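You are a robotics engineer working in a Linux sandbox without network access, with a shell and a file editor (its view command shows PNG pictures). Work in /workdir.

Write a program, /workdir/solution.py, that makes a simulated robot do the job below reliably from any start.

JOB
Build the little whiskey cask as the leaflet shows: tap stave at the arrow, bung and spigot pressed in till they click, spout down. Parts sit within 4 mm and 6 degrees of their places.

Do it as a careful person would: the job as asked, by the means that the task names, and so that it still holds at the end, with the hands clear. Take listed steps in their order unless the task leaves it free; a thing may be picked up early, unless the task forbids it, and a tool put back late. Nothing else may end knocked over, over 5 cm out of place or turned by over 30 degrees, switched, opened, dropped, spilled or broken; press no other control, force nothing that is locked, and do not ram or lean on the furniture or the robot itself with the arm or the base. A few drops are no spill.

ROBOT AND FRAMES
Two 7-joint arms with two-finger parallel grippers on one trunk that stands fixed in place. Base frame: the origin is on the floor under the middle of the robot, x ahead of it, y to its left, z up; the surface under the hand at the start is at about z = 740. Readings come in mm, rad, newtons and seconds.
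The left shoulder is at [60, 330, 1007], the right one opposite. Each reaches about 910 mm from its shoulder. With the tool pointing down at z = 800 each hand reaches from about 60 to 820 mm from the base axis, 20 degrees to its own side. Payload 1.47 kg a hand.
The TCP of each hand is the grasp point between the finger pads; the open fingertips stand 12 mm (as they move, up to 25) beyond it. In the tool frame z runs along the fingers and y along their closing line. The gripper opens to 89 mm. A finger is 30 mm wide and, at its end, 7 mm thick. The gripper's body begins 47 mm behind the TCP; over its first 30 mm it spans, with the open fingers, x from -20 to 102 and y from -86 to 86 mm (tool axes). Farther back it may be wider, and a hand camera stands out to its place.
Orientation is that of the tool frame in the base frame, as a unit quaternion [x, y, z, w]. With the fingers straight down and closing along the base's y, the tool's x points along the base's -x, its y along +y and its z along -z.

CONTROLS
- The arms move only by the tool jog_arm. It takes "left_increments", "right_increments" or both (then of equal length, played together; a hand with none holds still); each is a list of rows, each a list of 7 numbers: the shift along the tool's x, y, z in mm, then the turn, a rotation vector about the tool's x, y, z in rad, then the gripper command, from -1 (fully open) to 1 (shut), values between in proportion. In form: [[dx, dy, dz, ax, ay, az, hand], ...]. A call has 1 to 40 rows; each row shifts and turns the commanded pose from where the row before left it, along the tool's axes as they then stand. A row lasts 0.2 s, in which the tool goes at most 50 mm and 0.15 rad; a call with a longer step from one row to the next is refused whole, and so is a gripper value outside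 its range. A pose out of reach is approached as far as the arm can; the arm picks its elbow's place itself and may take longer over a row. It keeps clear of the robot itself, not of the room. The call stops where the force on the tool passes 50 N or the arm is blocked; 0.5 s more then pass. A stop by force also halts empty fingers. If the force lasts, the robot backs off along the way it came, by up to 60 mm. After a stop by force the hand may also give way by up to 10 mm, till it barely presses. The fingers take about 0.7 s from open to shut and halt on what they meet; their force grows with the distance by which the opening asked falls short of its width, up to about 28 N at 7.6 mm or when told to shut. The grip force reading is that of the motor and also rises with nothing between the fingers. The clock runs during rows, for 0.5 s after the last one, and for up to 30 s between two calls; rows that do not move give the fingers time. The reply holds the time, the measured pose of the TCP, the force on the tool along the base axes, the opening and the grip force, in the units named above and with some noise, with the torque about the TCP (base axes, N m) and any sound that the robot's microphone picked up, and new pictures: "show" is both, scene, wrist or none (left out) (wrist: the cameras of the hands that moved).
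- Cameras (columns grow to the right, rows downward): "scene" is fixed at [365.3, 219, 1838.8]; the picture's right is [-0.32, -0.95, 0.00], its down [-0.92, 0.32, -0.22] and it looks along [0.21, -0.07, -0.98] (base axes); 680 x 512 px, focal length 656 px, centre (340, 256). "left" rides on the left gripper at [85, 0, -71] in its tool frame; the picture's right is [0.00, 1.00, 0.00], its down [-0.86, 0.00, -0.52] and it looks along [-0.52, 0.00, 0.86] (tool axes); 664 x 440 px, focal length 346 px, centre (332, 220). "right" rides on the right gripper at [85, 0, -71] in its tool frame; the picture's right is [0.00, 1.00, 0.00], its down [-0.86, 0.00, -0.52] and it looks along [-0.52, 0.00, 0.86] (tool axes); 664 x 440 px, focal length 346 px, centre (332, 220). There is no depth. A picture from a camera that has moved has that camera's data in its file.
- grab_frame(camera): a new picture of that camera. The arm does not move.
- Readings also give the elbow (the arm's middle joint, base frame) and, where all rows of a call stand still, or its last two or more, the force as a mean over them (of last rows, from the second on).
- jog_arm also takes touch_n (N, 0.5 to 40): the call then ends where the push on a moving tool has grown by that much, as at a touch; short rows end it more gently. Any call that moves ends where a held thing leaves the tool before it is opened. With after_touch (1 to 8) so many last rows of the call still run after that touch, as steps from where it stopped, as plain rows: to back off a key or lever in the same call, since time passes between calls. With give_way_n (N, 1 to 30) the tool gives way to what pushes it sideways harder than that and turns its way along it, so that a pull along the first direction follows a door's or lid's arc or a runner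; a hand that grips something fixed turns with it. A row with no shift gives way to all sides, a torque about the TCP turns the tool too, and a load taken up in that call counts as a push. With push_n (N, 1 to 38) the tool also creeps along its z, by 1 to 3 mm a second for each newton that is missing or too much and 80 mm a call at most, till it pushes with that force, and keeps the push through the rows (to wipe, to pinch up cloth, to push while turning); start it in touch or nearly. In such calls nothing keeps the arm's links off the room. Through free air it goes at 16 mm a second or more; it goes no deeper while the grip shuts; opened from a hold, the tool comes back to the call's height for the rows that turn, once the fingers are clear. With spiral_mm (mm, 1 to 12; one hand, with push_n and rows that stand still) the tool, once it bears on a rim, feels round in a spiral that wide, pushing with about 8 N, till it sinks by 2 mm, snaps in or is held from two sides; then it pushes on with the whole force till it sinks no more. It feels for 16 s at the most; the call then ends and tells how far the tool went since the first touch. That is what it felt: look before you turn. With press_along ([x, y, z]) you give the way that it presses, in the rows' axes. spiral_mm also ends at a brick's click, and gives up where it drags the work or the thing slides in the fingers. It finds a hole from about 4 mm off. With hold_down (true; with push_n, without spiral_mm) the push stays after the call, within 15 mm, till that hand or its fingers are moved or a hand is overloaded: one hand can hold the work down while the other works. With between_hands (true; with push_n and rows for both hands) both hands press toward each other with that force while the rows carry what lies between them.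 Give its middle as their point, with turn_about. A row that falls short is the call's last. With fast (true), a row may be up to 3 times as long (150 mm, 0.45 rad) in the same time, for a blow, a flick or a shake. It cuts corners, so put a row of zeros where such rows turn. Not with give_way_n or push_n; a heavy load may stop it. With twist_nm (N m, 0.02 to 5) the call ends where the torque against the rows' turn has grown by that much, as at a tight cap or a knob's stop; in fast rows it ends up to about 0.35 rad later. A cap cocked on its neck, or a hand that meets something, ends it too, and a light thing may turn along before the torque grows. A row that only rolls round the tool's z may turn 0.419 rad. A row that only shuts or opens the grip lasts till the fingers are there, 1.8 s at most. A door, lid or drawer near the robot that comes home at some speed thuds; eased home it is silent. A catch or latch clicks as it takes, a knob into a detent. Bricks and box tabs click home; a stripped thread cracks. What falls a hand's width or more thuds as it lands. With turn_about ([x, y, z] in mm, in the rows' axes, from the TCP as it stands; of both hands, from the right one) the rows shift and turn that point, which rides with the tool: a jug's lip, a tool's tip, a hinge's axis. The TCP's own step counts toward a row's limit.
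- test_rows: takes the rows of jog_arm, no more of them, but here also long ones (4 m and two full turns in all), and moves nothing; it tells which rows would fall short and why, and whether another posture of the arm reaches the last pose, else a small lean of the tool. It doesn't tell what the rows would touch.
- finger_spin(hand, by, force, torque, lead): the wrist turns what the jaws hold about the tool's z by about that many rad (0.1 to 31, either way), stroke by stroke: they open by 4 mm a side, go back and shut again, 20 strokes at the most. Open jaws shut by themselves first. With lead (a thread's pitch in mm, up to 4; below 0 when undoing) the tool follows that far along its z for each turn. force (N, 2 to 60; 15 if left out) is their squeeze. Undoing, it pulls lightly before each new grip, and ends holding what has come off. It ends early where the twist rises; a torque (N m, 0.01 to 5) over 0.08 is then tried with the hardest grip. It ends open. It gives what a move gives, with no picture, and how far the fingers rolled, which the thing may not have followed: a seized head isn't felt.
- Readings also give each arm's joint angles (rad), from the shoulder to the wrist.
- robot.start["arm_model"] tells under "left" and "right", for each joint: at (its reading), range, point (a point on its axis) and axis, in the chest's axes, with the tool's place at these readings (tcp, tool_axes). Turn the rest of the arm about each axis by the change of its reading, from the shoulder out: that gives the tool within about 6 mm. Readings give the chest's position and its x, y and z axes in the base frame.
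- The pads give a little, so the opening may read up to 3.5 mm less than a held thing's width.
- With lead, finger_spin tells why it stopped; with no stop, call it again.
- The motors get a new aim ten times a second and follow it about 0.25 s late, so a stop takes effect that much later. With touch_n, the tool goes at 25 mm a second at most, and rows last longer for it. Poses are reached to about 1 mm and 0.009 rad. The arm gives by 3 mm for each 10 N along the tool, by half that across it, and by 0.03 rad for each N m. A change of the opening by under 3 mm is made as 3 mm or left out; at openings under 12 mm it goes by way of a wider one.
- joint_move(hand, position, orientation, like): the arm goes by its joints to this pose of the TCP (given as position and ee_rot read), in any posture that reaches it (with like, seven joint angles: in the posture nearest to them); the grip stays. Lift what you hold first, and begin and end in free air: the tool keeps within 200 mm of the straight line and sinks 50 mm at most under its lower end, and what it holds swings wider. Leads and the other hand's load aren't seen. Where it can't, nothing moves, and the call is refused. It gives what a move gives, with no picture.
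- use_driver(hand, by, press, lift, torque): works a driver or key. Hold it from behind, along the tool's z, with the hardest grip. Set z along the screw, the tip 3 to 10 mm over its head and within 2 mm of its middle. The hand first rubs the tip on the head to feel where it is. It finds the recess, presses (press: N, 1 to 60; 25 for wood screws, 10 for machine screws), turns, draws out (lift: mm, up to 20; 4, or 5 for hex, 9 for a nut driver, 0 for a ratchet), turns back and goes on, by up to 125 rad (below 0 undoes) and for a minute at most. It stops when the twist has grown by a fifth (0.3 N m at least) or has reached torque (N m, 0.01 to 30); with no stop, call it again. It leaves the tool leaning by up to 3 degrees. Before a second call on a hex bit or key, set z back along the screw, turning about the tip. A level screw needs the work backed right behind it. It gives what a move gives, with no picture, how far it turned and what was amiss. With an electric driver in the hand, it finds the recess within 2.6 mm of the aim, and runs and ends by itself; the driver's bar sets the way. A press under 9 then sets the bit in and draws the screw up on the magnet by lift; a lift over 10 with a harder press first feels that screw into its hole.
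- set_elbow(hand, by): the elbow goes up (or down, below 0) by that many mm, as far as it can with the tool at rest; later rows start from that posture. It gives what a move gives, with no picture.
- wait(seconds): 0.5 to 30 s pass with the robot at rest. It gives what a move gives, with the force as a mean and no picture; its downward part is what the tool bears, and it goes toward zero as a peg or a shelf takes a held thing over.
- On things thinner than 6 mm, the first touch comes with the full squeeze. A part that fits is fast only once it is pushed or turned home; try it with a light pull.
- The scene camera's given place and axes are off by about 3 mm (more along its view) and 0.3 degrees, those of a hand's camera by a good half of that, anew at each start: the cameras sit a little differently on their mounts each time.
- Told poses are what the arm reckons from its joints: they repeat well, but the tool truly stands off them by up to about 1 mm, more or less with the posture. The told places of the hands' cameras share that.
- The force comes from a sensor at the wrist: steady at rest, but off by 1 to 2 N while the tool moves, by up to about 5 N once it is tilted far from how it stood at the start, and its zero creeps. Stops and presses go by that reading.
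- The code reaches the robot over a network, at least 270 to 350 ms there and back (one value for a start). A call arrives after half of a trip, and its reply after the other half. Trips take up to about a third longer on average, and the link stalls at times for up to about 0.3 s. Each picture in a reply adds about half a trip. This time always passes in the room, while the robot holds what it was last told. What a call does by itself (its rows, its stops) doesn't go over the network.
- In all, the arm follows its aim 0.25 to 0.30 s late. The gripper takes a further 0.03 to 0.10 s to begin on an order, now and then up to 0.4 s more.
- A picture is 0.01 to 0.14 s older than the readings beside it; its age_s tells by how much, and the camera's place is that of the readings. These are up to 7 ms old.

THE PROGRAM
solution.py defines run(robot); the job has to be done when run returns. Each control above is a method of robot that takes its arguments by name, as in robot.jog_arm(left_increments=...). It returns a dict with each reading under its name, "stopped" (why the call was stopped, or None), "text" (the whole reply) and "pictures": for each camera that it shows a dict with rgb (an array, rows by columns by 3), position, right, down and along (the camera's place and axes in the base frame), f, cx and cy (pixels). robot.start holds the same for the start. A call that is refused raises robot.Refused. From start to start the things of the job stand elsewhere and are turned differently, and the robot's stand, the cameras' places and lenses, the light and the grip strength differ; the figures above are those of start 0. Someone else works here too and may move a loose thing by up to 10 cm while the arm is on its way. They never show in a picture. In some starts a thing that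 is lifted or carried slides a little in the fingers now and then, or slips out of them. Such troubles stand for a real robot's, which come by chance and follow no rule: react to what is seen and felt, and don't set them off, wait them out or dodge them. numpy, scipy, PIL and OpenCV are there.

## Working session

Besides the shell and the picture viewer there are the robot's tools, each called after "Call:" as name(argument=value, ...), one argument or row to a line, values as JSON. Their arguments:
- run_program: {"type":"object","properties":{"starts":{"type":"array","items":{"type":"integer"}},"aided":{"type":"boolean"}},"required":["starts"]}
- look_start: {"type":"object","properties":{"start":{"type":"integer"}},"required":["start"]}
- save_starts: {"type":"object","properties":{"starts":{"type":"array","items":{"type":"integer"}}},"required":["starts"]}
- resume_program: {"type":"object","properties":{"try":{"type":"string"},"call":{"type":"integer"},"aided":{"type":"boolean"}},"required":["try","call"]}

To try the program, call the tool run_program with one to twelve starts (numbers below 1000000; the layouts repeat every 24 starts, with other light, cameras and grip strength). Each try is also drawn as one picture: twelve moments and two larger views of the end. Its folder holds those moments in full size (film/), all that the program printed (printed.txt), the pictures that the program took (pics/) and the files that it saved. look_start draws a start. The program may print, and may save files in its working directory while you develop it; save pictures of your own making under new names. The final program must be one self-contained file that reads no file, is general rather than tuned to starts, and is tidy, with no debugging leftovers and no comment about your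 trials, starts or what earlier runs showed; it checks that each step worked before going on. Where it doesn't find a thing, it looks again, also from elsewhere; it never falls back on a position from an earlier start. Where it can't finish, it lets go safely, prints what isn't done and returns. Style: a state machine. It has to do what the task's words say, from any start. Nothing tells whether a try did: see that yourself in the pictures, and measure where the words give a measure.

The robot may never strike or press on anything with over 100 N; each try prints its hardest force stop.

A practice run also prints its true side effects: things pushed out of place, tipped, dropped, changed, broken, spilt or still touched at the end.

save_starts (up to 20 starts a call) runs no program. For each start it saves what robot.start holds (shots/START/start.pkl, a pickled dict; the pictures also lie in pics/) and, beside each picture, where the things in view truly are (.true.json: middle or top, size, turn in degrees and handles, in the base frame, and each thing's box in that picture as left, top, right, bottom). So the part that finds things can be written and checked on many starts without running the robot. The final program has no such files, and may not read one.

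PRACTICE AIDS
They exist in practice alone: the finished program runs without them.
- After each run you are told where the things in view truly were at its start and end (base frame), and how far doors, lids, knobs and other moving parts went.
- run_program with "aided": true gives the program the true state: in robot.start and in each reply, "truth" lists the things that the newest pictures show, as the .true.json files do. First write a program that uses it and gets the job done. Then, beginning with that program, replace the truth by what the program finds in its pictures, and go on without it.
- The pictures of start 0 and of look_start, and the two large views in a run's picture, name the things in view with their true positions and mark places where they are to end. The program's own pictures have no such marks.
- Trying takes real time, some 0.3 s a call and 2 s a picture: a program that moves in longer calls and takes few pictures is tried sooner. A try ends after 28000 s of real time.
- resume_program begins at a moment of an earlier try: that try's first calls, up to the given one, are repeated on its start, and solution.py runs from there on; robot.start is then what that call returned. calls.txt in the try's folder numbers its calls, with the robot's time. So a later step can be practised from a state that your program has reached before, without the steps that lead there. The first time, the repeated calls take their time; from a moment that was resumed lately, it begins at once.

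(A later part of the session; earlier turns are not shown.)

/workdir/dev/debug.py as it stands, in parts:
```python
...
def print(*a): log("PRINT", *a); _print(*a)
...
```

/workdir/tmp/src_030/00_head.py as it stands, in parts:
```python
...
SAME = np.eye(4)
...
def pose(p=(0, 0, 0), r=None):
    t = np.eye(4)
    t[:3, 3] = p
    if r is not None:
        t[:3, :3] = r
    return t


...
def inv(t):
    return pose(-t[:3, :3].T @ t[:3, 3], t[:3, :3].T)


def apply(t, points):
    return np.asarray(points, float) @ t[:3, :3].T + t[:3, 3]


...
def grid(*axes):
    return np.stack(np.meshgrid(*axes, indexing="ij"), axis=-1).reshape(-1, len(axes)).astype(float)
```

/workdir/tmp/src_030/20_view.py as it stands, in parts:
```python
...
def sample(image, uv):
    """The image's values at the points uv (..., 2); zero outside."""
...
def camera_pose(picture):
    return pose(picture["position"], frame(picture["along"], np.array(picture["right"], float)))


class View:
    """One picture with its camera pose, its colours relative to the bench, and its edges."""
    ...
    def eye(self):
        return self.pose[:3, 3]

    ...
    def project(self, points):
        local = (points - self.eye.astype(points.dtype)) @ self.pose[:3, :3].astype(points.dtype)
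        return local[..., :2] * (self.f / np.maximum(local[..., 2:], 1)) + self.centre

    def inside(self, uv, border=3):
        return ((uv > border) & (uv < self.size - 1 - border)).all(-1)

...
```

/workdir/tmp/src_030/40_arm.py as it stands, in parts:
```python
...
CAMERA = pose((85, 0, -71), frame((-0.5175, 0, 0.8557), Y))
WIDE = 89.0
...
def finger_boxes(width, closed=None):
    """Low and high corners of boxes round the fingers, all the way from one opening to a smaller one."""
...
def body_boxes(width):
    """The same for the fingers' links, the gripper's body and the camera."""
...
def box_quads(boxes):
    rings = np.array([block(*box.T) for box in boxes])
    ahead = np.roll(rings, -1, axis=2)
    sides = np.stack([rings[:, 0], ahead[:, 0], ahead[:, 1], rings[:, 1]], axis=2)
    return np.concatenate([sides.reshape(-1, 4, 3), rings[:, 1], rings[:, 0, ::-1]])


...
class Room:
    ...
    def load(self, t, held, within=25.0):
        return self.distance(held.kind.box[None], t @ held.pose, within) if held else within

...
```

Call:
run_program(
  starts=[480,481,482,483,484,485,486,487,488,489,490,491],
  aided=false,
)

```text
start 480: the program ran to its end; ended at 1676 s after 981 calls; force stops 0; side effects: none; picture: runs/030_start480/film.png
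truly, at the start (base frame, mm): cask stand middle [509.0, 125.0, 761.0], turned -91.0 degrees; tap stave middle [542.0, 460.0, 808.0], turned -101.0 degrees; oak stave middle [531.0, 389.0, 808.0], turned -100.0 degrees; oak stave middle [509.0, 321.0, 808.0], turned -100.0 degrees; oak stave middle [688.0, 483.0, 749.0], turned -99.0 degrees; oak stave middle [593.0, 482.0, 754.0], turned 163.0 degrees; oak stave middle [541.0, 308.0, 799.0], turned -119.0 degrees; oak stave middle [900.0, 415.0, 748.0], turned -165.0 degrees; oak stave middle [808.0, 397.0, 748.0], turned 172.0 degrees; iron hoop middle [528.0, -62.0, 746.0], turned 90.0 degrees; copper hoop middle [708.0, -57.0, 746.0], turned -86.0 degrees; brass hoop middle [516.0, -211.0, 746.0], turned 112.0 degrees; cask head middle [774.0, -216.0, 754.0], turned 81.0 degrees; bung middle [763.0, 63.0, 752.0], turned 91.0 degrees; brass spigot middle [676.0, 107.0, 773.0], turned -86.0 degrees; stave holder middle [612.0, 374.0, 750.0], turned -100.0 degrees
truly, at the end (base frame, mm): cask stand middle [510.0, 125.0, 761.0], turned -91.0 degrees; tap stave middle [468.0, 125.0, 826.0], turned -90.0 degrees; oak stave middle [559.0, 161.0, 827.0], turned 134.0 degrees; oak stave middle [524.0, 177.0, 826.0], turned 179.0 degrees; oak stave middle [487.0, 163.0, 826.0], turned -136.0 degrees; iron hoop middle [522.0, 125.0, 841.0], turned 83.0 degrees; copper hoop middle [521.0, 125.0, 861.0], turned -126.0 degrees; brass hoop middle [521.0, 125.0, 882.0], turned 130.0 degrees; cask head middle [521.0, 125.0, 896.0], turned 56.0 degrees; bung middle [521.0, 125.0, 910.0], turned 138.0 degrees; brass spigot middle [453.0, 125.0, 806.0], turned -90.0 degrees; finial middle [570.0, -425.0, 759.0], turned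 -90.0 degrees; finial middle [570.0, -355.0, 759.0], turned -90.0 degrees; spreader disc middle [570.0, -495.0, 753.0], turned -90.0 degrees; plain pillar middle [645.0, -495.0, 798.0], turned -90.0 degrees; rosemary basket middle [645.0, -425.0, 766.0], turned -90.0 degrees
approach: the oak stave isn't where it was
set_down: the oak stave slipped out of the left hand
The cask is built.

start 481: the program ran to its end; ended at 1649 s after 926 calls; force stops 0; side effects: none; picture: runs/030_start481/film.png
truly, at the start (base frame, mm): cask stand middle [592.0, 60.0, 761.0], turned -90.0 degrees; tap stave middle [566.0, 357.0, 808.0], turned -90.0 degrees; oak stave middle [400.0, 252.0, 748.0], turned 122.0 degrees; oak stave middle [534.0, 193.0, 749.0], turned 0.0 degrees; oak stave middle [590.0, 432.0, 748.0], turned -151.0 degrees; oak stave middle [670.0, 298.0, 768.0], turned 82.0 degrees; oak stave middle [618.0, 220.0, 808.0], turned 33.0 degrees; oak stave middle [710.0, 451.0, 748.0], turned 106.0 degrees; oak stave middle [691.0, 382.0, 755.0], turned -172.0 degrees; iron hoop middle [414.0, -52.0, 746.0], turned -78.0 degrees; copper hoop middle [724.0, -100.0, 746.0], turned -84.0 degrees; brass hoop middle [423.0, -285.0, 746.0], turned -151.0 degrees; cask head middle [826.0, -271.0, 754.0], turned 114.0 degrees; bung middle [761.0, 13.0, 762.0], turned -84.0 degrees; brass spigot middle [757.0, 66.0, 773.0], turned -84.0 degrees; stave holder middle [650.0, 285.0, 750.0], turned -90.0 degrees
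truly, at the end (base frame, mm): cask stand middle [593.0, 60.0, 761.0], turned -90.0 degrees; tap stave middle [552.0, 60.0, 826.0], turned -90.0 degrees; oak stave middle [605.0, 9.0, 826.0], turned -1.0 degrees; oak stave middle [643.0, 96.0, 826.0], turned 133.0 degrees; oak stave middle [608.0, 112.0, 826.0], turned 178.0 degrees; oak stave middle [569.0, 24.0, 826.0], turned -46.0 degrees; oak stave middle [571.0, 98.0, 826.0], turned -135.0 degrees; iron hoop middle [606.0, 60.0, 840.0], turned -40.0 degrees; copper hoop middle [606.0, 60.0, 860.0], turned -75.0 degrees; brass hoop middle [606.0, 60.0, 881.0], turned -101.0 degrees; cask head middle [607.0, 59.0, 896.0], turned 82.0 degrees; bung middle [607.0, 59.0, 911.0], turned -129.0 degrees; brass spigot middle [537.0, 60.0, 806.0], turned -90.0 degrees; finial middle [570.0, -405.0, 759.0], turned -90.0 degrees; finial middle [570.0, -475.0, 759.0], turned -90.0 degrees; spreader disc middle [570.0, -545.0, 753.0], turned -90.0 degrees
take: the oak stave slipped out of the left hand
set_stave: the oak stave doesn't go in
set_head: the head isn't in its place
The cask is built.

start 482: the program ran to its end; ended at 1872 s after 1089 calls; force stops 0; side effects: none; picture: runs/030_start482/film.png
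truly, at the start (base frame, mm): cask stand middle [572.0, 73.0, 761.0], turned 97.0 degrees; tap stave middle [566.0, 357.0, 808.0], turned -90.0 degrees; oak stave middle [607.0, 320.0, 808.0], turned -117.0 degrees; oak stave middle [663.0, 241.0, 769.0], turned -90.0 degrees; oak stave middle [647.0, 455.0, 748.0], turned 69.0 degrees; oak stave middle [760.0, 280.0, 765.0], turned 73.0 degrees; oak stave middle [713.0, 201.0, 754.0], turned -46.0 degrees; oak stave middle [873.0, 311.0, 802.0], turned 46.0 degrees; oak stave middle [815.0, 320.0, 749.0], turned -31.0 degrees; iron hoop middle [551.0, -111.0, 746.0], turned -90.0 degrees; copper hoop middle [729.0, -108.0, 746.0], turned -99.0 degrees; brass hoop middle [487.0, -268.0, 746.0], turned 56.0 degrees; cask head middle [722.0, -270.0, 754.0], turned 122.0 degrees; bung middle [804.0, 13.0, 752.0], turned -164.0 degrees; brass spigot middle [726.0, 81.0, 773.0], turned -91.0 degrees; stave holder middle [650.0, 285.0, 750.0], turned -90.0 degrees
truly, at the end (base frame, mm): cask stand middle [572.0, 73.0, 761.0], turned 97.0 degrees; oak stave middle [593.0, 111.0, 826.0], turned 140.0 degrees; oak stave middle [521.0, 106.0, 826.0], turned -130.0 degrees; oak stave middle [507.0, 68.0, 826.0], turned -86.0 degrees; oak stave middle [527.0, 31.0, 826.0], turned -39.0 degrees; oak stave middle [599.0, 39.0, 826.0], turned 52.0 degrees; oak stave middle [555.0, 123.0, 826.0], turned -175.0 degrees; oak stave middle [565.0, 20.0, 826.0], turned 6.0 degrees; iron hoop middle [559.0, 71.0, 840.0], turned -158.0 degrees; copper hoop middle [559.0, 71.0, 860.0], turned -131.0 degrees; brass hoop middle [559.0, 71.0, 881.0], turned 160.0 degrees; cask head middle [558.0, 70.0, 896.0], turned 96.0 degrees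; bung middle [558.0, 70.0, 911.0], turned 35.0 degrees; brass spigot middle [628.0, 78.0, 806.0], turned 96.0 degrees; finial middle [570.0, -405.0, 759.0], turned -90.0 degrees; finial middle [570.0, -475.0, 759.0], turned -90.0 degrees
set_stave: the oak stave slipped out of the left hand
take: the oak stave slipped out of the left hand
set_stave: the oak stave doesn't go in
set_stave: the oak stave doesn't go in
set_stave: the oak stave doesn't go in
set_stave: the oak stave doesn't go in
set_bung: the bung slipped out of the left hand
The cask is built.

start 483: the program ran to its end; ended at 1440 s after 873 calls; force stops 0; side effects: none; picture: runs/030_start483/film.png
truly, at the start (base frame, mm): cask stand middle [611.0, 64.0, 761.0], turned -90.0 degrees; tap stave middle [566.0, 357.0, 808.0], turned -90.0 degrees; oak stave middle [568.0, 285.0, 808.0], turned -90.0 degrees; oak stave middle [376.0, 179.0, 748.0], turned -1.0 degrees; oak stave middle [623.0, 440.0, 748.0], turned 122.0 degrees; oak stave middle [786.0, 401.0, 750.0], turned 84.0 degrees; oak stave middle [631.0, 152.0, 773.0], turned 14.0 degrees; oak stave middle [823.0, 342.0, 802.0], turned 28.0 degrees; oak stave middle [767.0, 320.0, 750.0], turned -3.0 degrees; iron hoop middle [554.0, -119.0, 746.0], turned -88.0 degrees; copper hoop middle [740.0, -100.0, 746.0], turned -90.0 degrees; brass hoop middle [482.0, -283.0, 746.0], turned -54.0 degrees; cask head middle [739.0, -251.0, 754.0], turned 116.0 degrees; bung middle [768.0, -3.0, 752.0], turned -54.0 degrees; brass spigot middle [766.0, 113.0, 773.0], turned -102.0 degrees; finial middle [570.0, -405.0, 759.0], turned -90.0 degrees
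truly, at the end (base frame, mm): cask stand middle [612.0, 64.0, 761.0], turned -90.0 degrees; tap stave middle [571.0, 65.0, 826.0], turned -91.0 degrees; oak stave middle [661.0, 101.0, 826.0], turned 135.0 degrees; oak stave middle [625.0, 116.0, 826.0], turned 180.0 degrees; oak stave middle [588.0, 101.0, 826.0], turned -135.0 degrees; iron hoop middle [624.0, 64.0, 840.0], turned -32.0 degrees; copper hoop middle [624.0, 64.0, 860.0], turned -92.0 degrees; brass hoop middle [624.0, 64.0, 881.0], turned 6.0 degrees; cask head middle [624.0, 64.0, 896.0], turned 119.0 degrees; bung middle [624.0, 64.0, 911.0], turned 152.0 degrees; brass spigot middle [555.0, 65.0, 806.0], turned -91.0 degrees; finial middle [570.0, -405.0, 759.0], turned -90.0 degrees; finial middle [570.0, -475.0, 759.0], turned -90.0 degrees; spreader disc middle [570.0, -545.0, 753.0], turned -90.0 degrees; plain pillar middle [645.0, -545.0, 798.0], turned -90.0 degrees; rosemary basket middle [645.0, -475.0, 766.0], turned -90.0 degrees
The cask is built.

start 484: the program ran to its end; ended at 2100 s after 1067 calls; force stops 0; side effects: none; picture: runs/030_start484/film.png
truly, at the start (base frame, mm): cask stand middle [587.0, 58.0, 761.0], turned -94.0 degrees; tap stave middle [423.0, 366.0, 808.0], turned -70.0 degrees; oak stave middle [400.0, 262.0, 749.0], turned -174.0 degrees; oak stave middle [404.0, 188.0, 755.0], turned 105.0 degrees; oak stave middle [510.0, 515.0, 748.0], turned -165.0 degrees; oak stave middle [493.0, 309.0, 754.0], turned -162.0 degrees; oak stave middle [615.0, 251.0, 754.0], turned 1.0 degrees; oak stave middle [566.0, 526.0, 748.0], turned 13.0 degrees; oak stave middle [780.0, 243.0, 802.0], turned 63.0 degrees; iron hoop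 middle [573.0, -130.0, 746.0], turned 1.0 degrees; copper hoop middle [729.0, -110.0, 746.0], turned -81.0 degrees; brass hoop middle [399.0, -237.0, 746.0], turned -123.0 degrees; cask head middle [694.0, -270.0, 754.0], turned -9.0 degrees; bung middle [705.0, 27.0, 752.0], turned 179.0 degrees; brass spigot middle [754.0, 144.0, 773.0], turned -79.0 degrees; stave holder middle [526.0, 327.0, 750.0], turned -70.0 degrees
truly, at the end (base frame, mm): cask stand middle [587.0, 58.0, 761.0], turned -94.0 degrees; tap stave middle [547.0, 61.0, 826.0], turned -95.0 degrees; oak stave middle [633.0, 18.0, 826.0], turned 40.0 degrees; oak stave middle [651.0, 52.0, 826.0], turned 86.0 degrees; oak stave middle [431.0, 568.0, 748.0], turned -168.0 degrees; oak stave middle [605.0, 109.0, 826.0], turned 176.0 degrees; oak stave middle [596.0, 6.0, 826.0], turned -5.0 degrees; oak stave middle [640.0, 90.0, 826.0], turned 130.0 degrees; oak stave middle [561.0, 23.0, 826.0], turned -50.0 degrees; iron hoop middle [573.0, -130.0, 746.0], turned 1.0 degrees; copper hoop middle [729.0, -110.0, 746.0], turned -81.0 degrees; brass hoop middle [399.0, -237.0, 746.0], turned -123.0 degrees; cask head middle [694.0, -270.0, 754.0], turned -9.0 degrees; bung middle [705.0, 27.0, 752.0], turned 179.0 degrees; brass spigot middle [754.0, 144.0, 773.0], turned -79.0 degrees; finial middle [570.0, -405.0, 759.0], turned -90.0 degrees
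take: the oak stave isn't between the fingers as it should be
take: the oak stave slipped out of the left hand
choose: no oak stave can be taken
choose: no oak stave can be taken
choose: no oak stave can be taken
choose: no oak stave can be taken
choose: no oak stave can be taken
choose: no oak stave can be taken
choose: no oak stave can be taken
choose: no oak stave can be taken
choose: no oak stave can be taken
choose: no oak stave can be taken
choose: no oak stave can be taken
choose: no oak stave can be taken
Not done: oak stave, iron hoop, copper hoop, brass hoop, head, bung, spigot

start 485: the program ran to its end; ended at 1552 s after 964 calls; force stops 0; side effects: cask tap is still touched; picture: runs/030_start485/film.png
truly, at the start (base frame, mm): cask stand middle [620.0, 65.0, 761.0], turned 2.0 degrees; tap stave middle [578.0, 397.0, 808.0], turned -92.0 degrees; oak stave middle [463.0, 147.0, 748.0], turned -60.0 degrees; oak stave middle [483.0, 223.0, 748.0], turned 129.0 degrees; oak stave middle [727.0, 399.0, 807.0], turned -75.0 degrees; oak stave middle [676.0, 325.0, 769.0], turned 65.0 degrees; oak stave middle [606.0, 304.0, 767.0], turned -142.0 degrees; oak stave middle [754.0, 397.0, 809.0], turned -90.0 degrees; oak stave middle [771.0, 235.0, 764.0], turned -126.0 degrees; iron hoop middle [556.0, -129.0, 746.0], turned -67.0 degrees; copper hoop middle [722.0, -95.0, 746.0], turned -91.0 degrees; brass hoop middle [575.0, -296.0, 746.0], turned -7.0 degrees; cask head middle [727.0, -233.0, 754.0], turned 169.0 degrees; bung middle [782.0, 74.0, 757.0], turned -173.0 degrees; brass spigot middle [753.0, 111.0, 773.0], turned -78.0 degrees; finial middle [570.0, -405.0, 759.0], turned -90.0 degrees
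truly, at the end (base frame, mm): cask stand middle [620.0, 65.0, 761.0], turned 2.0 degrees; tap stave middle [623.0, 24.0, 826.0], turned 3.0 degrees; oak stave middle [568.0, 76.0, 826.0], turned -88.0 degrees; oak stave middle [582.0, 113.0, 826.0], turned -133.0 degrees; oak stave middle [584.0, 40.0, 826.0], turned -43.0 degrees; iron hoop middle [620.0, 77.0, 840.0], turned -80.0 degrees; copper hoop middle [620.0, 77.0, 860.0], turned -63.0 degrees; brass hoop middle [620.0, 77.0, 881.0], turned 56.0 degrees; cask head middle [620.0, 78.0, 896.0], turned 163.0 degrees; bung middle [620.0, 78.0, 911.0], turned 129.0 degrees; brass spigot middle [414.0, 429.0, 1002.0], turned 90.0 degrees; tap holder middle [756.0, 88.0, 753.0], turned -79.0 degrees; stave holder middle [667.0, 325.0, 750.0], turned -90.0 degrees; finial middle [570.0, -405.0, 759.0], turned -90.0 degrees; sealing ring middle [645.0, -405.0, 752.0], turned -90.0 degrees; knurled pillar middle [720.0, -405.0, 803.0], turned -90.0 degrees
set_spigot: joint_move was refused: it found no way there; nothing moved
set_spigot: joint_move was refused: it found no way there; nothing moved
set_spigot: joint_move was refused: it found no way there; nothing moved
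set_down: joint_move was refused: it found no way there; nothing moved
unload: joint_move was refused: it found no way there; nothing moved
set_down: joint_move was refused: it found no way there; nothing moved
unload: joint_move was refused: it found no way there; nothing moved
set_down: joint_move was refused: it found no way there; nothing moved
unload: joint_move was refused: it found no way there; nothing moved
set_down: joint_move was refused: it found no way there; nothing moved
unload: joint_move was refused: it found no way there; nothing moved
set_down: joint_move was refused: it found no way there; nothing moved
joint_move was refused: it found no way there; nothing moved
Not done: spigot

start 486: the program ran to its end; ended at 1540 s after 865 calls; force stops 1, the hardest at 50 N; side effects: none; picture: runs/030_start486/film.png
truly, at the start (base frame, mm): cask stand middle [592.0, 53.0, 761.0], turned -89.0 degrees; tap stave middle [598.0, 341.0, 808.0], turned -86.0 degrees; oak stave middle [419.0, 192.0, 748.0], turned -74.0 degrees; oak stave middle [610.0, 198.0, 808.0], turned -86.0 degrees; oak stave middle [652.0, 347.0, 808.0], turned -110.0 degrees; oak stave middle [646.0, 253.0, 754.0], turned 180.0 degrees; oak stave middle [748.0, 118.0, 748.0], turned 80.0 degrees; oak stave middle [655.0, 463.0, 748.0], turned 79.0 degrees; oak stave middle [730.0, 302.0, 754.0], turned -174.0 degrees; iron hoop middle [586.0, -129.0, 746.0], turned -96.0 degrees; copper hoop middle [740.0, -100.0, 746.0], turned -90.0 degrees; brass hoop middle [447.0, -256.0, 746.0], turned -179.0 degrees; cask head middle [824.0, -268.0, 754.0], turned -140.0 degrees; bung middle [728.0, -27.0, 751.0], turned -85.0 degrees; brass spigot middle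 [741.0, 69.0, 773.0], turned -90.0 degrees; finial middle [570.0, -405.0, 759.0], turned -90.0 degrees
truly, at the end (base frame, mm): cask stand middle [593.0, 54.0, 761.0], turned -89.0 degrees; tap stave middle [552.0, 54.0, 826.0], turned -89.0 degrees; oak stave middle [606.0, 106.0, 826.0], turned 179.0 degrees; oak stave middle [642.0, 90.0, 826.0], turned 135.0 degrees; oak stave middle [569.0, 91.0, 826.0], turned -136.0 degrees; iron hoop middle [605.0, 54.0, 840.0], turned -136.0 degrees; copper hoop middle [605.0, 54.0, 860.0], turned -111.0 degrees; brass hoop middle [605.0, 54.0, 881.0], turned -89.0 degrees; cask head middle [605.0, 55.0, 896.0], turned -169.0 degrees; bung middle [605.0, 55.0, 910.0], turned 61.0 degrees; brass spigot middle [536.0, 54.0, 806.0], turned -89.0 degrees; finial middle [570.0, -405.0, 759.0], turned -90.0 degrees; finial middle [570.0, -475.0, 759.0], turned -90.0 degrees; spreader disc middle [570.0, -545.0, 753.0], turned -90.0 degrees; plain pillar middle [645.0, -545.0, 798.0], turned -90.0 degrees; rosemary basket middle [645.0, -475.0, 766.0], turned -90.0 degrees
take: the oak stave slipped out of the left hand
choose: no spigot can be taken
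choose: no spigot can be taken
The cask is built.

start 487: the program ran to its end; ended at 1683 s after 973 calls; force stops 0; side effects: none; picture: runs/030_start487/film.png
truly, at the start (base frame, mm): cask stand middle [549.0, 60.0, 761.0], turned 90.0 degrees; tap stave middle [463.0, 362.0, 808.0], turned -74.0 degrees; oak stave middle [429.0, 312.0, 748.0], turned 171.0 degrees; oak stave middle [480.0, 199.0, 749.0], turned 33.0 degrees; oak stave middle [545.0, 437.0, 749.0], turned -88.0 degrees; oak stave middle [460.0, 313.0, 766.0], turned -69.0 degrees; oak stave middle [623.0, 253.0, 763.0], turned 111.0 degrees; oak stave middle [769.0, 439.0, 748.0], turned -28.0 degrees; oak stave middle [759.0, 294.0, 748.0], turned 156.0 degrees; iron hoop middle [524.0, -102.0, 746.0], turned -102.0 degrees; copper hoop middle [740.0, -100.0, 746.0], turned -90.0 degrees; brass hoop middle [554.0, -282.0, 746.0], turned -154.0 degrees; cask head middle [791.0, -298.0, 754.0], turned -5.0 degrees; bung middle [675.0, 11.0, 752.0], turned 150.0 degrees; brass spigot middle [764.0, 121.0, 773.0], turned -98.0 degrees; finial middle [570.0, -405.0, 759.0], turned -90.0 degrees
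truly, at the end (base frame, mm): cask stand middle [549.0, 60.0, 761.0], turned 90.0 degrees; oak stave middle [572.0, 98.0, 826.0], turned 137.0 degrees; oak stave middle [536.0, 112.0, 826.0], turned -179.0 degrees; oak stave middle [500.0, 24.0, 826.0], turned -45.0 degrees; oak stave middle [485.0, 61.0, 826.0], turned -90.0 degrees; oak stave middle [500.0, 97.0, 826.0], turned -134.0 degrees; iron hoop middle [536.0, 60.0, 840.0], turned -5.0 degrees; copper hoop middle [537.0, 60.0, 860.0], turned -83.0 degrees; brass hoop middle [537.0, 60.0, 881.0], turned -54.0 degrees; cask head middle [535.0, 60.0, 896.0], turned 130.0 degrees; bung middle [535.0, 60.0, 911.0], turned 137.0 degrees; brass spigot middle [605.0, 63.0, 806.0], turned 91.0 degrees; finial middle [570.0, -405.0, 759.0], turned -90.0 degrees; finial middle [570.0, -475.0, 759.0], turned -90.0 degrees; spreader disc middle [570.0, -545.0, 753.0], turned -90.0 degrees; stave holder middle [572.0, 316.0, 750.0], turned -74.0 degrees
choose: no oak stave can be taken
take: the brass hoop slipped out of the right hand
take: the head slipped out of the right hand
The cask is built.

start 488: the program ran to its end; ended at 1555 s after 937 calls; force stops 0; side effects: none; picture: runs/030_start488/film.png
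truly, at the start (base frame, mm): cask stand middle [602.0, 12.0, 761.0], turned -95.0 degrees; tap stave middle [566.0, 307.0, 808.0], turned -90.0 degrees; oak stave middle [432.0, 144.0, 748.0], turned -14.0 degrees; oak stave middle [509.0, -16.0, 759.0], turned -125.0 degrees; oak stave middle [625.0, 307.0, 808.0], turned 46.0 degrees; oak stave middle [648.0, 235.0, 808.0], turned -90.0 degrees; oak stave middle [744.0, 159.0, 754.0], turned -71.0 degrees; oak stave middle [693.0, 362.0, 750.0], turned 3.0 degrees; oak stave middle [834.0, 248.0, 748.0], turned 71.0 degrees; iron hoop middle [555.0, -162.0, 746.0], turned -104.0 degrees; copper hoop middle [740.0, -150.0, 746.0], turned -90.0 degrees; brass hoop middle [565.0, -327.0, 746.0], turned -117.0 degrees; cask head middle [761.0, -303.0, 754.0], turned -35.0 degrees; bung middle [752.0, -33.0, 752.0], turned 22.0 degrees; brass spigot middle [761.0, 77.0, 773.0], turned -92.0 degrees; stave holder middle [650.0, 235.0, 750.0], turned -90.0 degrees
truly, at the end (base frame, mm): cask stand middle [603.0, 12.0, 761.0], turned -95.0 degrees; tap stave middle [562.0, 16.0, 826.0], turned -95.0 degrees; oak stave middle [620.0, 62.0, 826.0], turned 175.0 degrees; oak stave middle [655.0, 44.0, 826.0], turned 130.0 degrees; oak stave middle [583.0, 51.0, 826.0], turned -141.0 degrees; iron hoop middle [615.0, 11.0, 840.0], turned -95.0 degrees; copper hoop middle [615.0, 11.0, 860.0], turned -115.0 degrees; brass hoop middle [615.0, 10.0, 881.0], turned -83.0 degrees; cask head middle [614.0, 9.0, 896.0], turned -77.0 degrees; bung middle [614.0, 9.0, 910.0], turned -144.0 degrees; brass spigot middle [547.0, 17.0, 806.0], turned -95.0 degrees; finial middle [570.0, -455.0, 759.0], turned -90.0 degrees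; finial middle [570.0, -525.0, 759.0], turned -90.0 degrees; spreader disc middle [570.0, -595.0, 753.0], turned -90.0 degrees; sealing ring middle [645.0, -455.0, 752.0], turned -90.0 degrees; rosemary basket middle [645.0, -525.0, 766.0], turned -90.0 degrees
choose: no brass hoop can be taken
take: the brass hoop slipped out of the right hand
take: the spigot slipped out of the left hand
The cask is built.

start 489: the program ran to its end; ended at 1340 s after 830 calls; force stops 0; side effects: none; picture: runs/030_start489/film.png
truly, at the start (base frame, mm): cask stand middle [560.0, 58.0, 761.0], turned -98.0 degrees; tap stave middle [566.0, 357.0, 808.0], turned -90.0 degrees; oak stave middle [370.0, 273.0, 748.0], turned 38.0 degrees; oak stave middle [545.0, 251.0, 762.0], turned 98.0 degrees; oak stave middle [623.0, 461.0, 748.0], turned 23.0 degrees; oak stave middle [648.0, 285.0, 808.0], turned -90.0 degrees; oak stave middle [618.0, 232.0, 808.0], turned 18.0 degrees; oak stave middle [844.0, 440.0, 748.0], turned -103.0 degrees; oak stave middle [761.0, 302.0, 761.0], turned 95.0 degrees; iron hoop middle [522.0, -104.0, 746.0], turned -89.0 degrees; copper hoop middle [731.0, -74.0, 746.0], turned -95.0 degrees; brass hoop middle [538.0, -262.0, 746.0], turned -171.0 degrees; cask head middle [830.0, -235.0, 754.0], turned -80.0 degrees; bung middle [805.0, 38.0, 752.0], turned -18.0 degrees; brass spigot middle [738.0, 111.0, 773.0], turned -95.0 degrees; finial middle [570.0, -405.0, 759.0], turned -90.0 degrees
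truly, at the end (base frame, mm): cask stand middle [561.0, 58.0, 761.0], turned -98.0 degrees; tap stave middle [520.0, 65.0, 826.0], turned -98.0 degrees; oak stave middle [614.0, 87.0, 826.0], turned 127.0 degrees; oak stave middle [581.0, 107.0, 826.0], turned 172.0 degrees; oak stave middle [543.0, 98.0, 826.0], turned -144.0 degrees; iron hoop middle [573.0, 56.0, 840.0], turned -163.0 degrees; copper hoop middle [572.0, 56.0, 860.0], turned -132.0 degrees; brass hoop middle [572.0, 56.0, 881.0], turned -149.0 degrees; cask head middle [573.0, 57.0, 896.0], turned -123.0 degrees; bung middle [572.0, 57.0, 911.0], turned -63.0 degrees; brass spigot middle [505.0, 67.0, 806.0], turned -98.0 degrees; finial middle [570.0, -405.0, 759.0], turned -90.0 degrees; finial middle [570.0, -475.0, 759.0], turned -90.0 degrees; spreader disc middle [570.0, -545.0, 753.0], turned -90.0 degrees; plain pillar middle [645.0, -545.0, 798.0], turned -90.0 degrees; rosemary basket middle [645.0, -475.0, 766.0], turned -90.0 degrees
The cask is built.

start 490: the program ran to its end; ended at 1296 s after 844 calls; force stops 0; side effects: none; picture: runs/030_start490/film.png
truly, at the start (base frame, mm): cask stand middle [563.0, 83.0, 761.0], turned -93.0 degrees; tap stave middle [566.0, 357.0, 808.0], turned -90.0 degrees; oak stave middle [483.0, 291.0, 748.0], turned 88.0 degrees; oak stave middle [485.0, 239.0, 748.0], turned 79.0 degrees; oak stave middle [648.0, 357.0, 808.0], turned -90.0 degrees; oak stave middle [648.0, 285.0, 808.0], turned -90.0 degrees; oak stave middle [612.0, 239.0, 754.0], turned 2.0 degrees; oak stave middle [587.0, 449.0, 748.0], turned -124.0 degrees; oak stave middle [840.0, 400.0, 748.0], turned -55.0 degrees; iron hoop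 middle [493.0, -112.0, 746.0], turned 10.0 degrees; copper hoop middle [682.0, -120.0, 746.0], turned -74.0 degrees; brass hoop middle [474.0, -291.0, 746.0], turned -83.0 degrees; cask head middle [888.0, -215.0, 754.0], turned -108.0 degrees; bung middle [728.0, 18.0, 754.0], turned -107.0 degrees; brass spigot middle [723.0, 121.0, 773.0], turned -91.0 degrees; stave holder middle [650.0, 285.0, 750.0], turned -90.0 degrees
truly, at the end (base frame, mm): cask stand middle [563.0, 83.0, 761.0], turned -93.0 degrees; tap stave middle [523.0, 86.0, 826.0], turned -93.0 degrees; oak stave middle [580.0, 133.0, 826.0], turned 177.0 degrees; oak stave middle [615.0, 116.0, 826.0], turned 131.0 degrees; oak stave middle [538.0, 47.0, 826.0], turned -48.0 degrees; oak stave middle [542.0, 121.0, 826.0], turned -138.0 degrees; iron hoop middle [576.0, 82.0, 840.0], turned -6.0 degrees; copper hoop middle [576.0, 82.0, 860.0], turned -95.0 degrees; brass hoop middle [576.0, 81.0, 881.0], turned -44.0 degrees; cask head middle [575.0, 81.0, 896.0], turned -37.0 degrees; bung middle [575.0, 81.0, 910.0], turned 100.0 degrees; brass spigot middle [508.0, 87.0, 806.0], turned -93.0 degrees; finial middle [570.0, -405.0, 759.0], turned -90.0 degrees; finial middle [570.0, -475.0, 759.0], turned -90.0 degrees; spreader disc middle [570.0, -545.0, 753.0], turned -90.0 degrees; plain pillar middle [645.0, -545.0, 798.0], turned -90.0 degrees
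take: the oak stave slipped out of the left hand
The cask is built.

start 491: the program ran to its end; ended at 1230 s after 770 calls; force stops 0; side effects: none; picture: runs/030_start491/film.png
truly, at the start (base frame, mm): cask stand middle [557.0, 153.0, 761.0], turned -87.0 degrees; tap stave middle [558.0, 458.0, 808.0], turned -90.0 degrees; oak stave middle [452.0, 347.0, 802.0], turned -87.0 degrees; oak stave middle [635.0, 379.0, 768.0], turned -33.0 degrees; oak stave middle [600.0, 476.0, 803.0], turned 91.0 degrees; oak stave middle [655.0, 518.0, 749.0], turned -128.0 degrees; oak stave middle [714.0, 245.0, 748.0], turned -89.0 degrees; oak stave middle [728.0, 457.0, 808.0], turned -90.0 degrees; oak stave middle [777.0, 347.0, 748.0], turned -179.0 degrees; iron hoop middle [580.0, 0.0, 746.0], turned -90.0 degrees; copper hoop middle [729.0, 10.0, 746.0], turned -102.0 degrees; brass hoop middle [479.0, -161.0, 746.0], turned 140.0 degrees; cask head middle [798.0, -182.0, 754.0], turned -78.0 degrees; bung middle [806.0, 140.0, 751.0], turned -21.0 degrees; brass spigot middle [762.0, 173.0, 773.0], turned -102.0 degrees; stave holder middle [650.0, 385.0, 750.0], turned -90.0 degrees
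truly, at the end (base frame, mm): cask stand middle [558.0, 153.0, 761.0], turned -87.0 degrees; tap stave middle [517.0, 151.0, 826.0], turned -87.0 degrees; oak stave middle [605.0, 193.0, 826.0], turned 139.0 degrees; oak stave middle [568.0, 205.0, 826.0], turned -177.0 degrees; oak stave middle [533.0, 189.0, 826.0], turned -131.0 degrees; iron hoop middle [571.0, 154.0, 841.0], turned -168.0 degrees; copper hoop middle [571.0, 154.0, 860.0], turned -93.0 degrees; brass hoop middle [571.0, 154.0, 881.0], turned -135.0 degrees; cask head middle [571.0, 153.0, 895.0], turned -80.0 degrees; bung middle [571.0, 153.0, 911.0], turned -45.0 degrees; brass spigot middle [502.0, 151.0, 806.0], turned -87.0 degrees; finial middle [570.0, -375.0, 759.0], turned -90.0 degrees; spreader disc middle [570.0, -445.0, 753.0], turned -90.0 degrees; plain pillar middle [645.0, -445.0, 798.0], turned -90.0 degrees; finial middle [570.0, -305.0, 759.0], turned -90.0 degrees; rosemary basket middle [645.0, -375.0, 766.0], turned -90.0 degrees
set_down: the stand has moved
take: the oak stave isn't between the fingers as it should be
The cask is built.
```

```bash
cd /workdir; ls runs/030_start485 | head; wc -l runs/030_start485/calls.txt; tail -75 runs/030_start485/calls.txt | cut -c1-200 | awk 'NR<=32 || NR>70'
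```

```text
calls.txt
film
film.png
pics
printed.txt
solution.py
895 runs/030_start485/calls.txt
821 1390.0 s jog_arm
822 1391.2 s jog_arm
823 1391.5 s grab_frame
824 1392.1 s grab_frame
825 1393.4 s jog_arm
826 1394.5 s jog_arm
827 1395.7 s jog_arm
828 1397.1 s jog_arm
829 1398.4 s jog_arm
830 1400.3 s jog_arm
831 1400.7 s grab_frame
832 1401.2 s grab_frame
833 1406.9 s jog_arm
834 1408.5 s jog_arm
835 1408.9 s grab_frame
836 1413.5 s joint_move
837 1413.8 s grab_frame
838 1417.9 s jog_arm
839 1419.0 s jog_arm
840 1420.4 s jog_arm
841 1422.9 s jog_arm
842 1424.2 s jog_arm
843 1426.4 s jog_arm
844 1427.7 s jog_arm
845 1428.1 s grab_frame
846 1431.1 s joint_move
847 1432.6 s joint_move
848 1435.6 s joint_move
849 1437.1 s joint_move
850 1440.0 s joint_move
851 1440.4 s grab_frame
852 1441.0 s grab_frame
891 1511.6 s joint_move
892 1514.1 s joint_move
893 1516.6 s jog_arm
894 1549.4 s joint_move
895 1552.2 s joint_move
```

View /workdir/runs/030_start484/film.png

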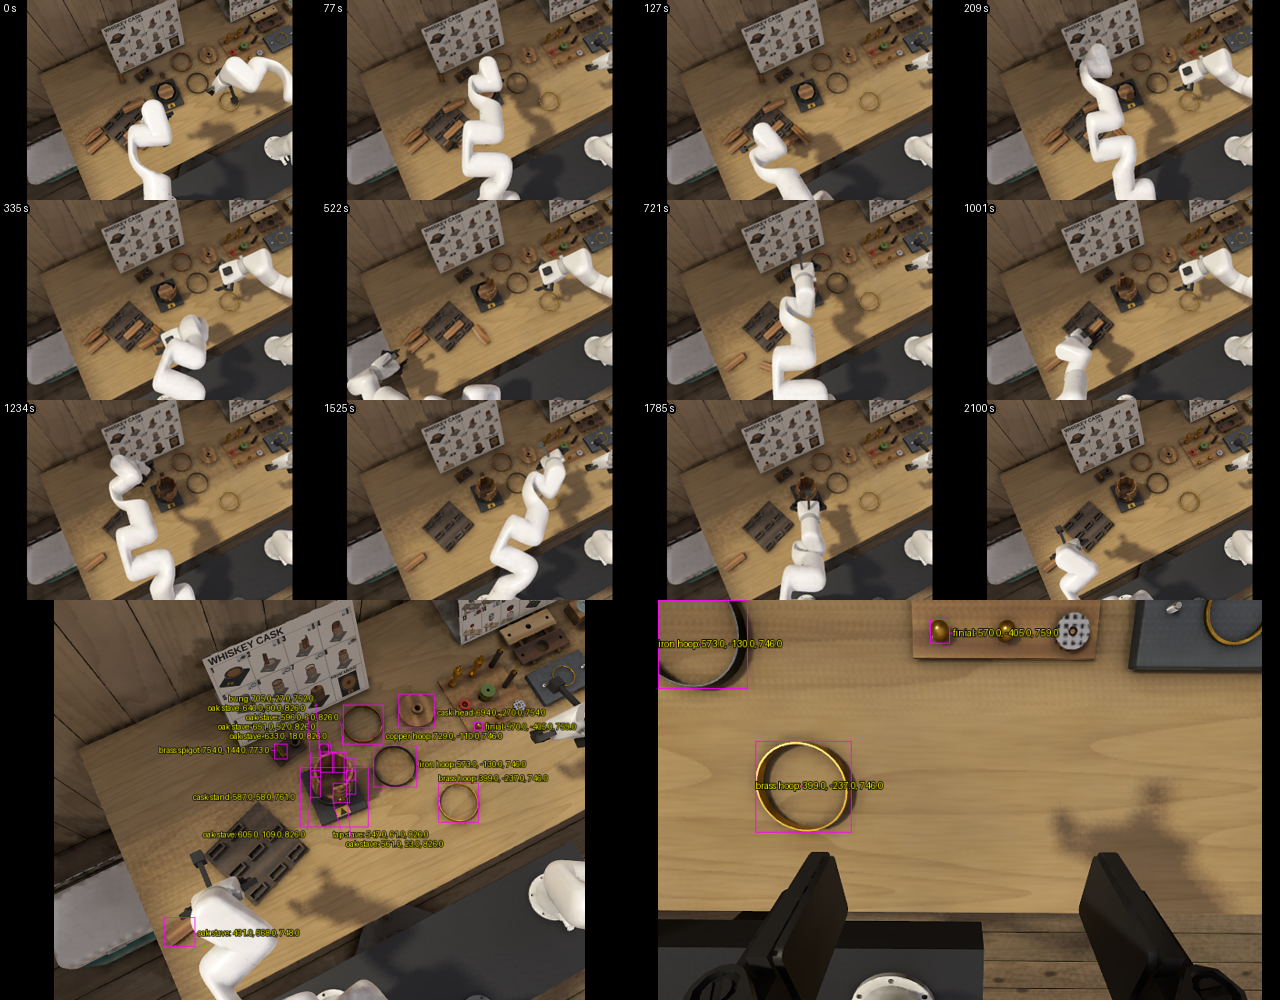

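```bash
cd /workdir/tmp; ls ../runs/030_start484/pics | wc -l; ls ../runs/030_start484/pics | tail -4; cat ../runs/030_start484/pics/$(ls ../runs/030_start484/pics | grep json | tail -1) | tr -d ' \n' | cut -c1-400; echo; tail -3 ../runs/030_start484/calls.txt; sed -n '/^def find(/,$p' ../src/30_find.py; cat data.py 2>/dev/null | head -5
```

```text
780
997_right.json
997_right.png
999_right.json
999_right.png
{"position":[574.5,-0.4,1109.3],"right":[0.9688,-0.0765,0.2358],"down":[-0.1096,-0.9853,0.1307],"along":[0.2223,-0.1525,-0.963],"f":345.6,"cx":332.0,"cy":220.0,"age_s":0.049}

1065 2090.2 s grab_frame
1066 2097.1 s joint_move
1067 2099.9 s joint_move
def find(kind, views, low, high, known=(), most=1, least=0.5, crowded=False):
    """Up to so many things of the kind in a box of space, besides the known things."""
    random = np.random.default_rng(len(known) + len(views))
    hull = Hull(kind, views, low, high, known, crowded)
    found, misses = [], 0
    while len(found) < most and misses < 3 and len(hull.points) > 3:
        others = list(known) + found
        tried = [refined(kind, t, views, quads_of(others))
                 for t in likely_poses(kind, views, hull, random, 6 + 2 * (most - len(found)))]
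        before = len(found)
        tried.sort(key=lambda thing: -thing.score)
        for thing in tried:
            others = list(known) + found
            if len(found) == most or thing.score < 0.75 * max(least, tried[0].score):
                break
            if not any(overlap(thing, other) for other in others if other.kind.loose):
                thing = settled(kind, thing.pose, views, quads_of(others))
                if thing.score > least and not any(overlap(thing, other) for other in others if other.kind.loose):
                    found.append(thing)
        misses += len(found) == before
        hull.explain(kind, views, list(known) + found)
    return found


import glob,pickle,numpy as np,cv2
def folder(lay):
    for s in range(100,124):
        if s%24==lay: return glob.glob('/workdir/runs/00[89]_start%d'%s)[0]
def shot(lay,n): return pickle.load(open(folder(lay)+'/%s.pkl'%n,'rb'))
```

```bash
cd /workdir/tmp; cat > pv.py <<'EOF'
"""views from the pics folder of a plain run"""
from st import *
import json
from PIL import Image
def pics(run):
    return sorted((int(os.path.basename(f).split('_')[0]),f) for f in glob.glob('/workdir/runs/%s/pics/*.json'%run) if 'scene' not in f)
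def pview(f):
    c=json.load(open(f));c['rgb']=np.array(Image.open(f[:-4]+'png').convert('RGB'))
    tool=camera_pose(c)@inv(CAMERA)
    v=View(c,SAME,[apply(tool,box_quads(np.concatenate([finger_boxes(WIDE),body_boxes(WIDE)])[:11]))]);v.rgb=c['rgb'];v.name=os.path.basename(f);return v
EOF
cat > t37.py <<'EOF'
from pv import *
P=pics('030_start484');V=[pview(f) for n,f in P if n>=P[-1][0]-75]
p=np.array([431,568,748.]);ims=[]
for v in V:
    u=v.project(apply(pose(p),grid((-60,0,60),[0],[0])));ins=v.inside(u)*sample(v.open,u)
    if ins.any():
        print(v.name,v.eye.round(),u[1].round(),ins);im=v.rgb[...,::-1].copy();cv2.circle(im,tuple(u[1].astype(int).tolist()),30,(0,255,0),1);ims.append(im)
cv2.imwrite('o.png',cv2.resize(np.hstack(ims[:3]),None,fx=.66,fy=.66))
names=[v.name for v in V];print(names)
EOF
timeout 300 python3 t37.py
```

```text
1054_left.json [ 604.   85. 1110.] [100. 429.] [0. 0. 1.]
1062_left.json [ 426.  413. 1110.] [217. 119.] [1. 1. 1.]
1066_right.json [ 518. -122.  994.] [ 85. 214.] [1. 1. 1.]
1069_right.json [751. -69. 993.] [133. 160.] [1. 1. 1.]
1107_left.json [ 529.  444. 1109.] [446. 400.] [0. 1. 1.]
1109_left.json [ 351.  413. 1110.] [354. 367.] [1. 1. 1.]
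1113_right.json [ 518. -122.  994.] [ 88. 215.] [1. 1. 1.]
1116_right.json [750. -69. 993.] [132. 159.] [1. 1. 1.]
['1054_left.json', '1056_left.json', '1058_left.json', '1060_left.json', '1062_left.json', '1064_right.json', '1066_right.json', '1069_right.json', '1072_left.json', '1074_left.json', '1077_left.json', '1080_left.json', '1083_left.json', '1088_right.json', '1090_right.json', '1092_right.json', '1094_right.json', '1096_right.json', '1099_left.json', '1101_left.json', '1103_left.json', '1105_left.json', '1107_left.json', '1109_left.json', '1111_right.json', '1113_right.json', '1116_right.json', '1119_left.json', '1122_left.json', '1124_left.json', '1127_left.json', '1129_left.json']
```

View /workdir/tmp/o.png

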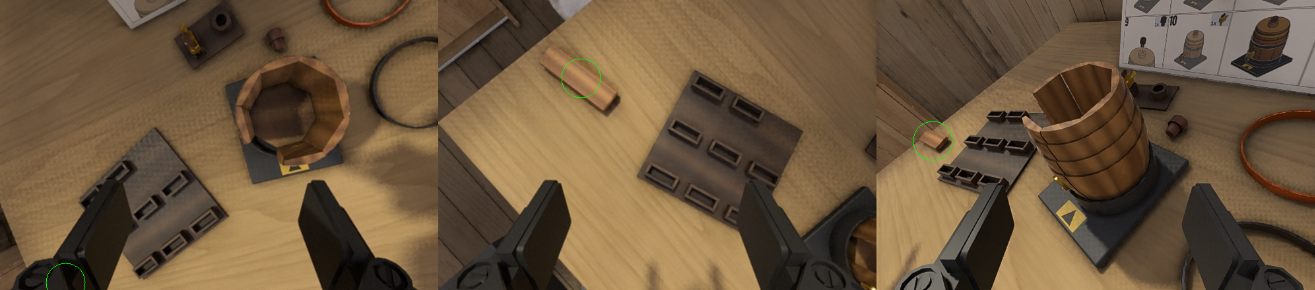

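```bash
cd /workdir; ls; wc -l src/*.py; md5sum solution.py; ls tries | tail -20
```

```text
dev
pics
runs
shots
solution.py
src
src_v1
start0
tmp
   112 src/00_head.py
   118 src/10_shapes.py
   256 src/20_view.py
   363 src/30_find.py
   235 src/40_arm.py
   308 src/50_move.py
   443 src/60_grasp.py
   381 src/70_bench.py
   221 src/75_plan.py
   456 src/80_job.py
  2893 total
8f67d4d797e5cea820dcaa38824440da  solution.pyls: cannot access 'tries': No such file or directory
```

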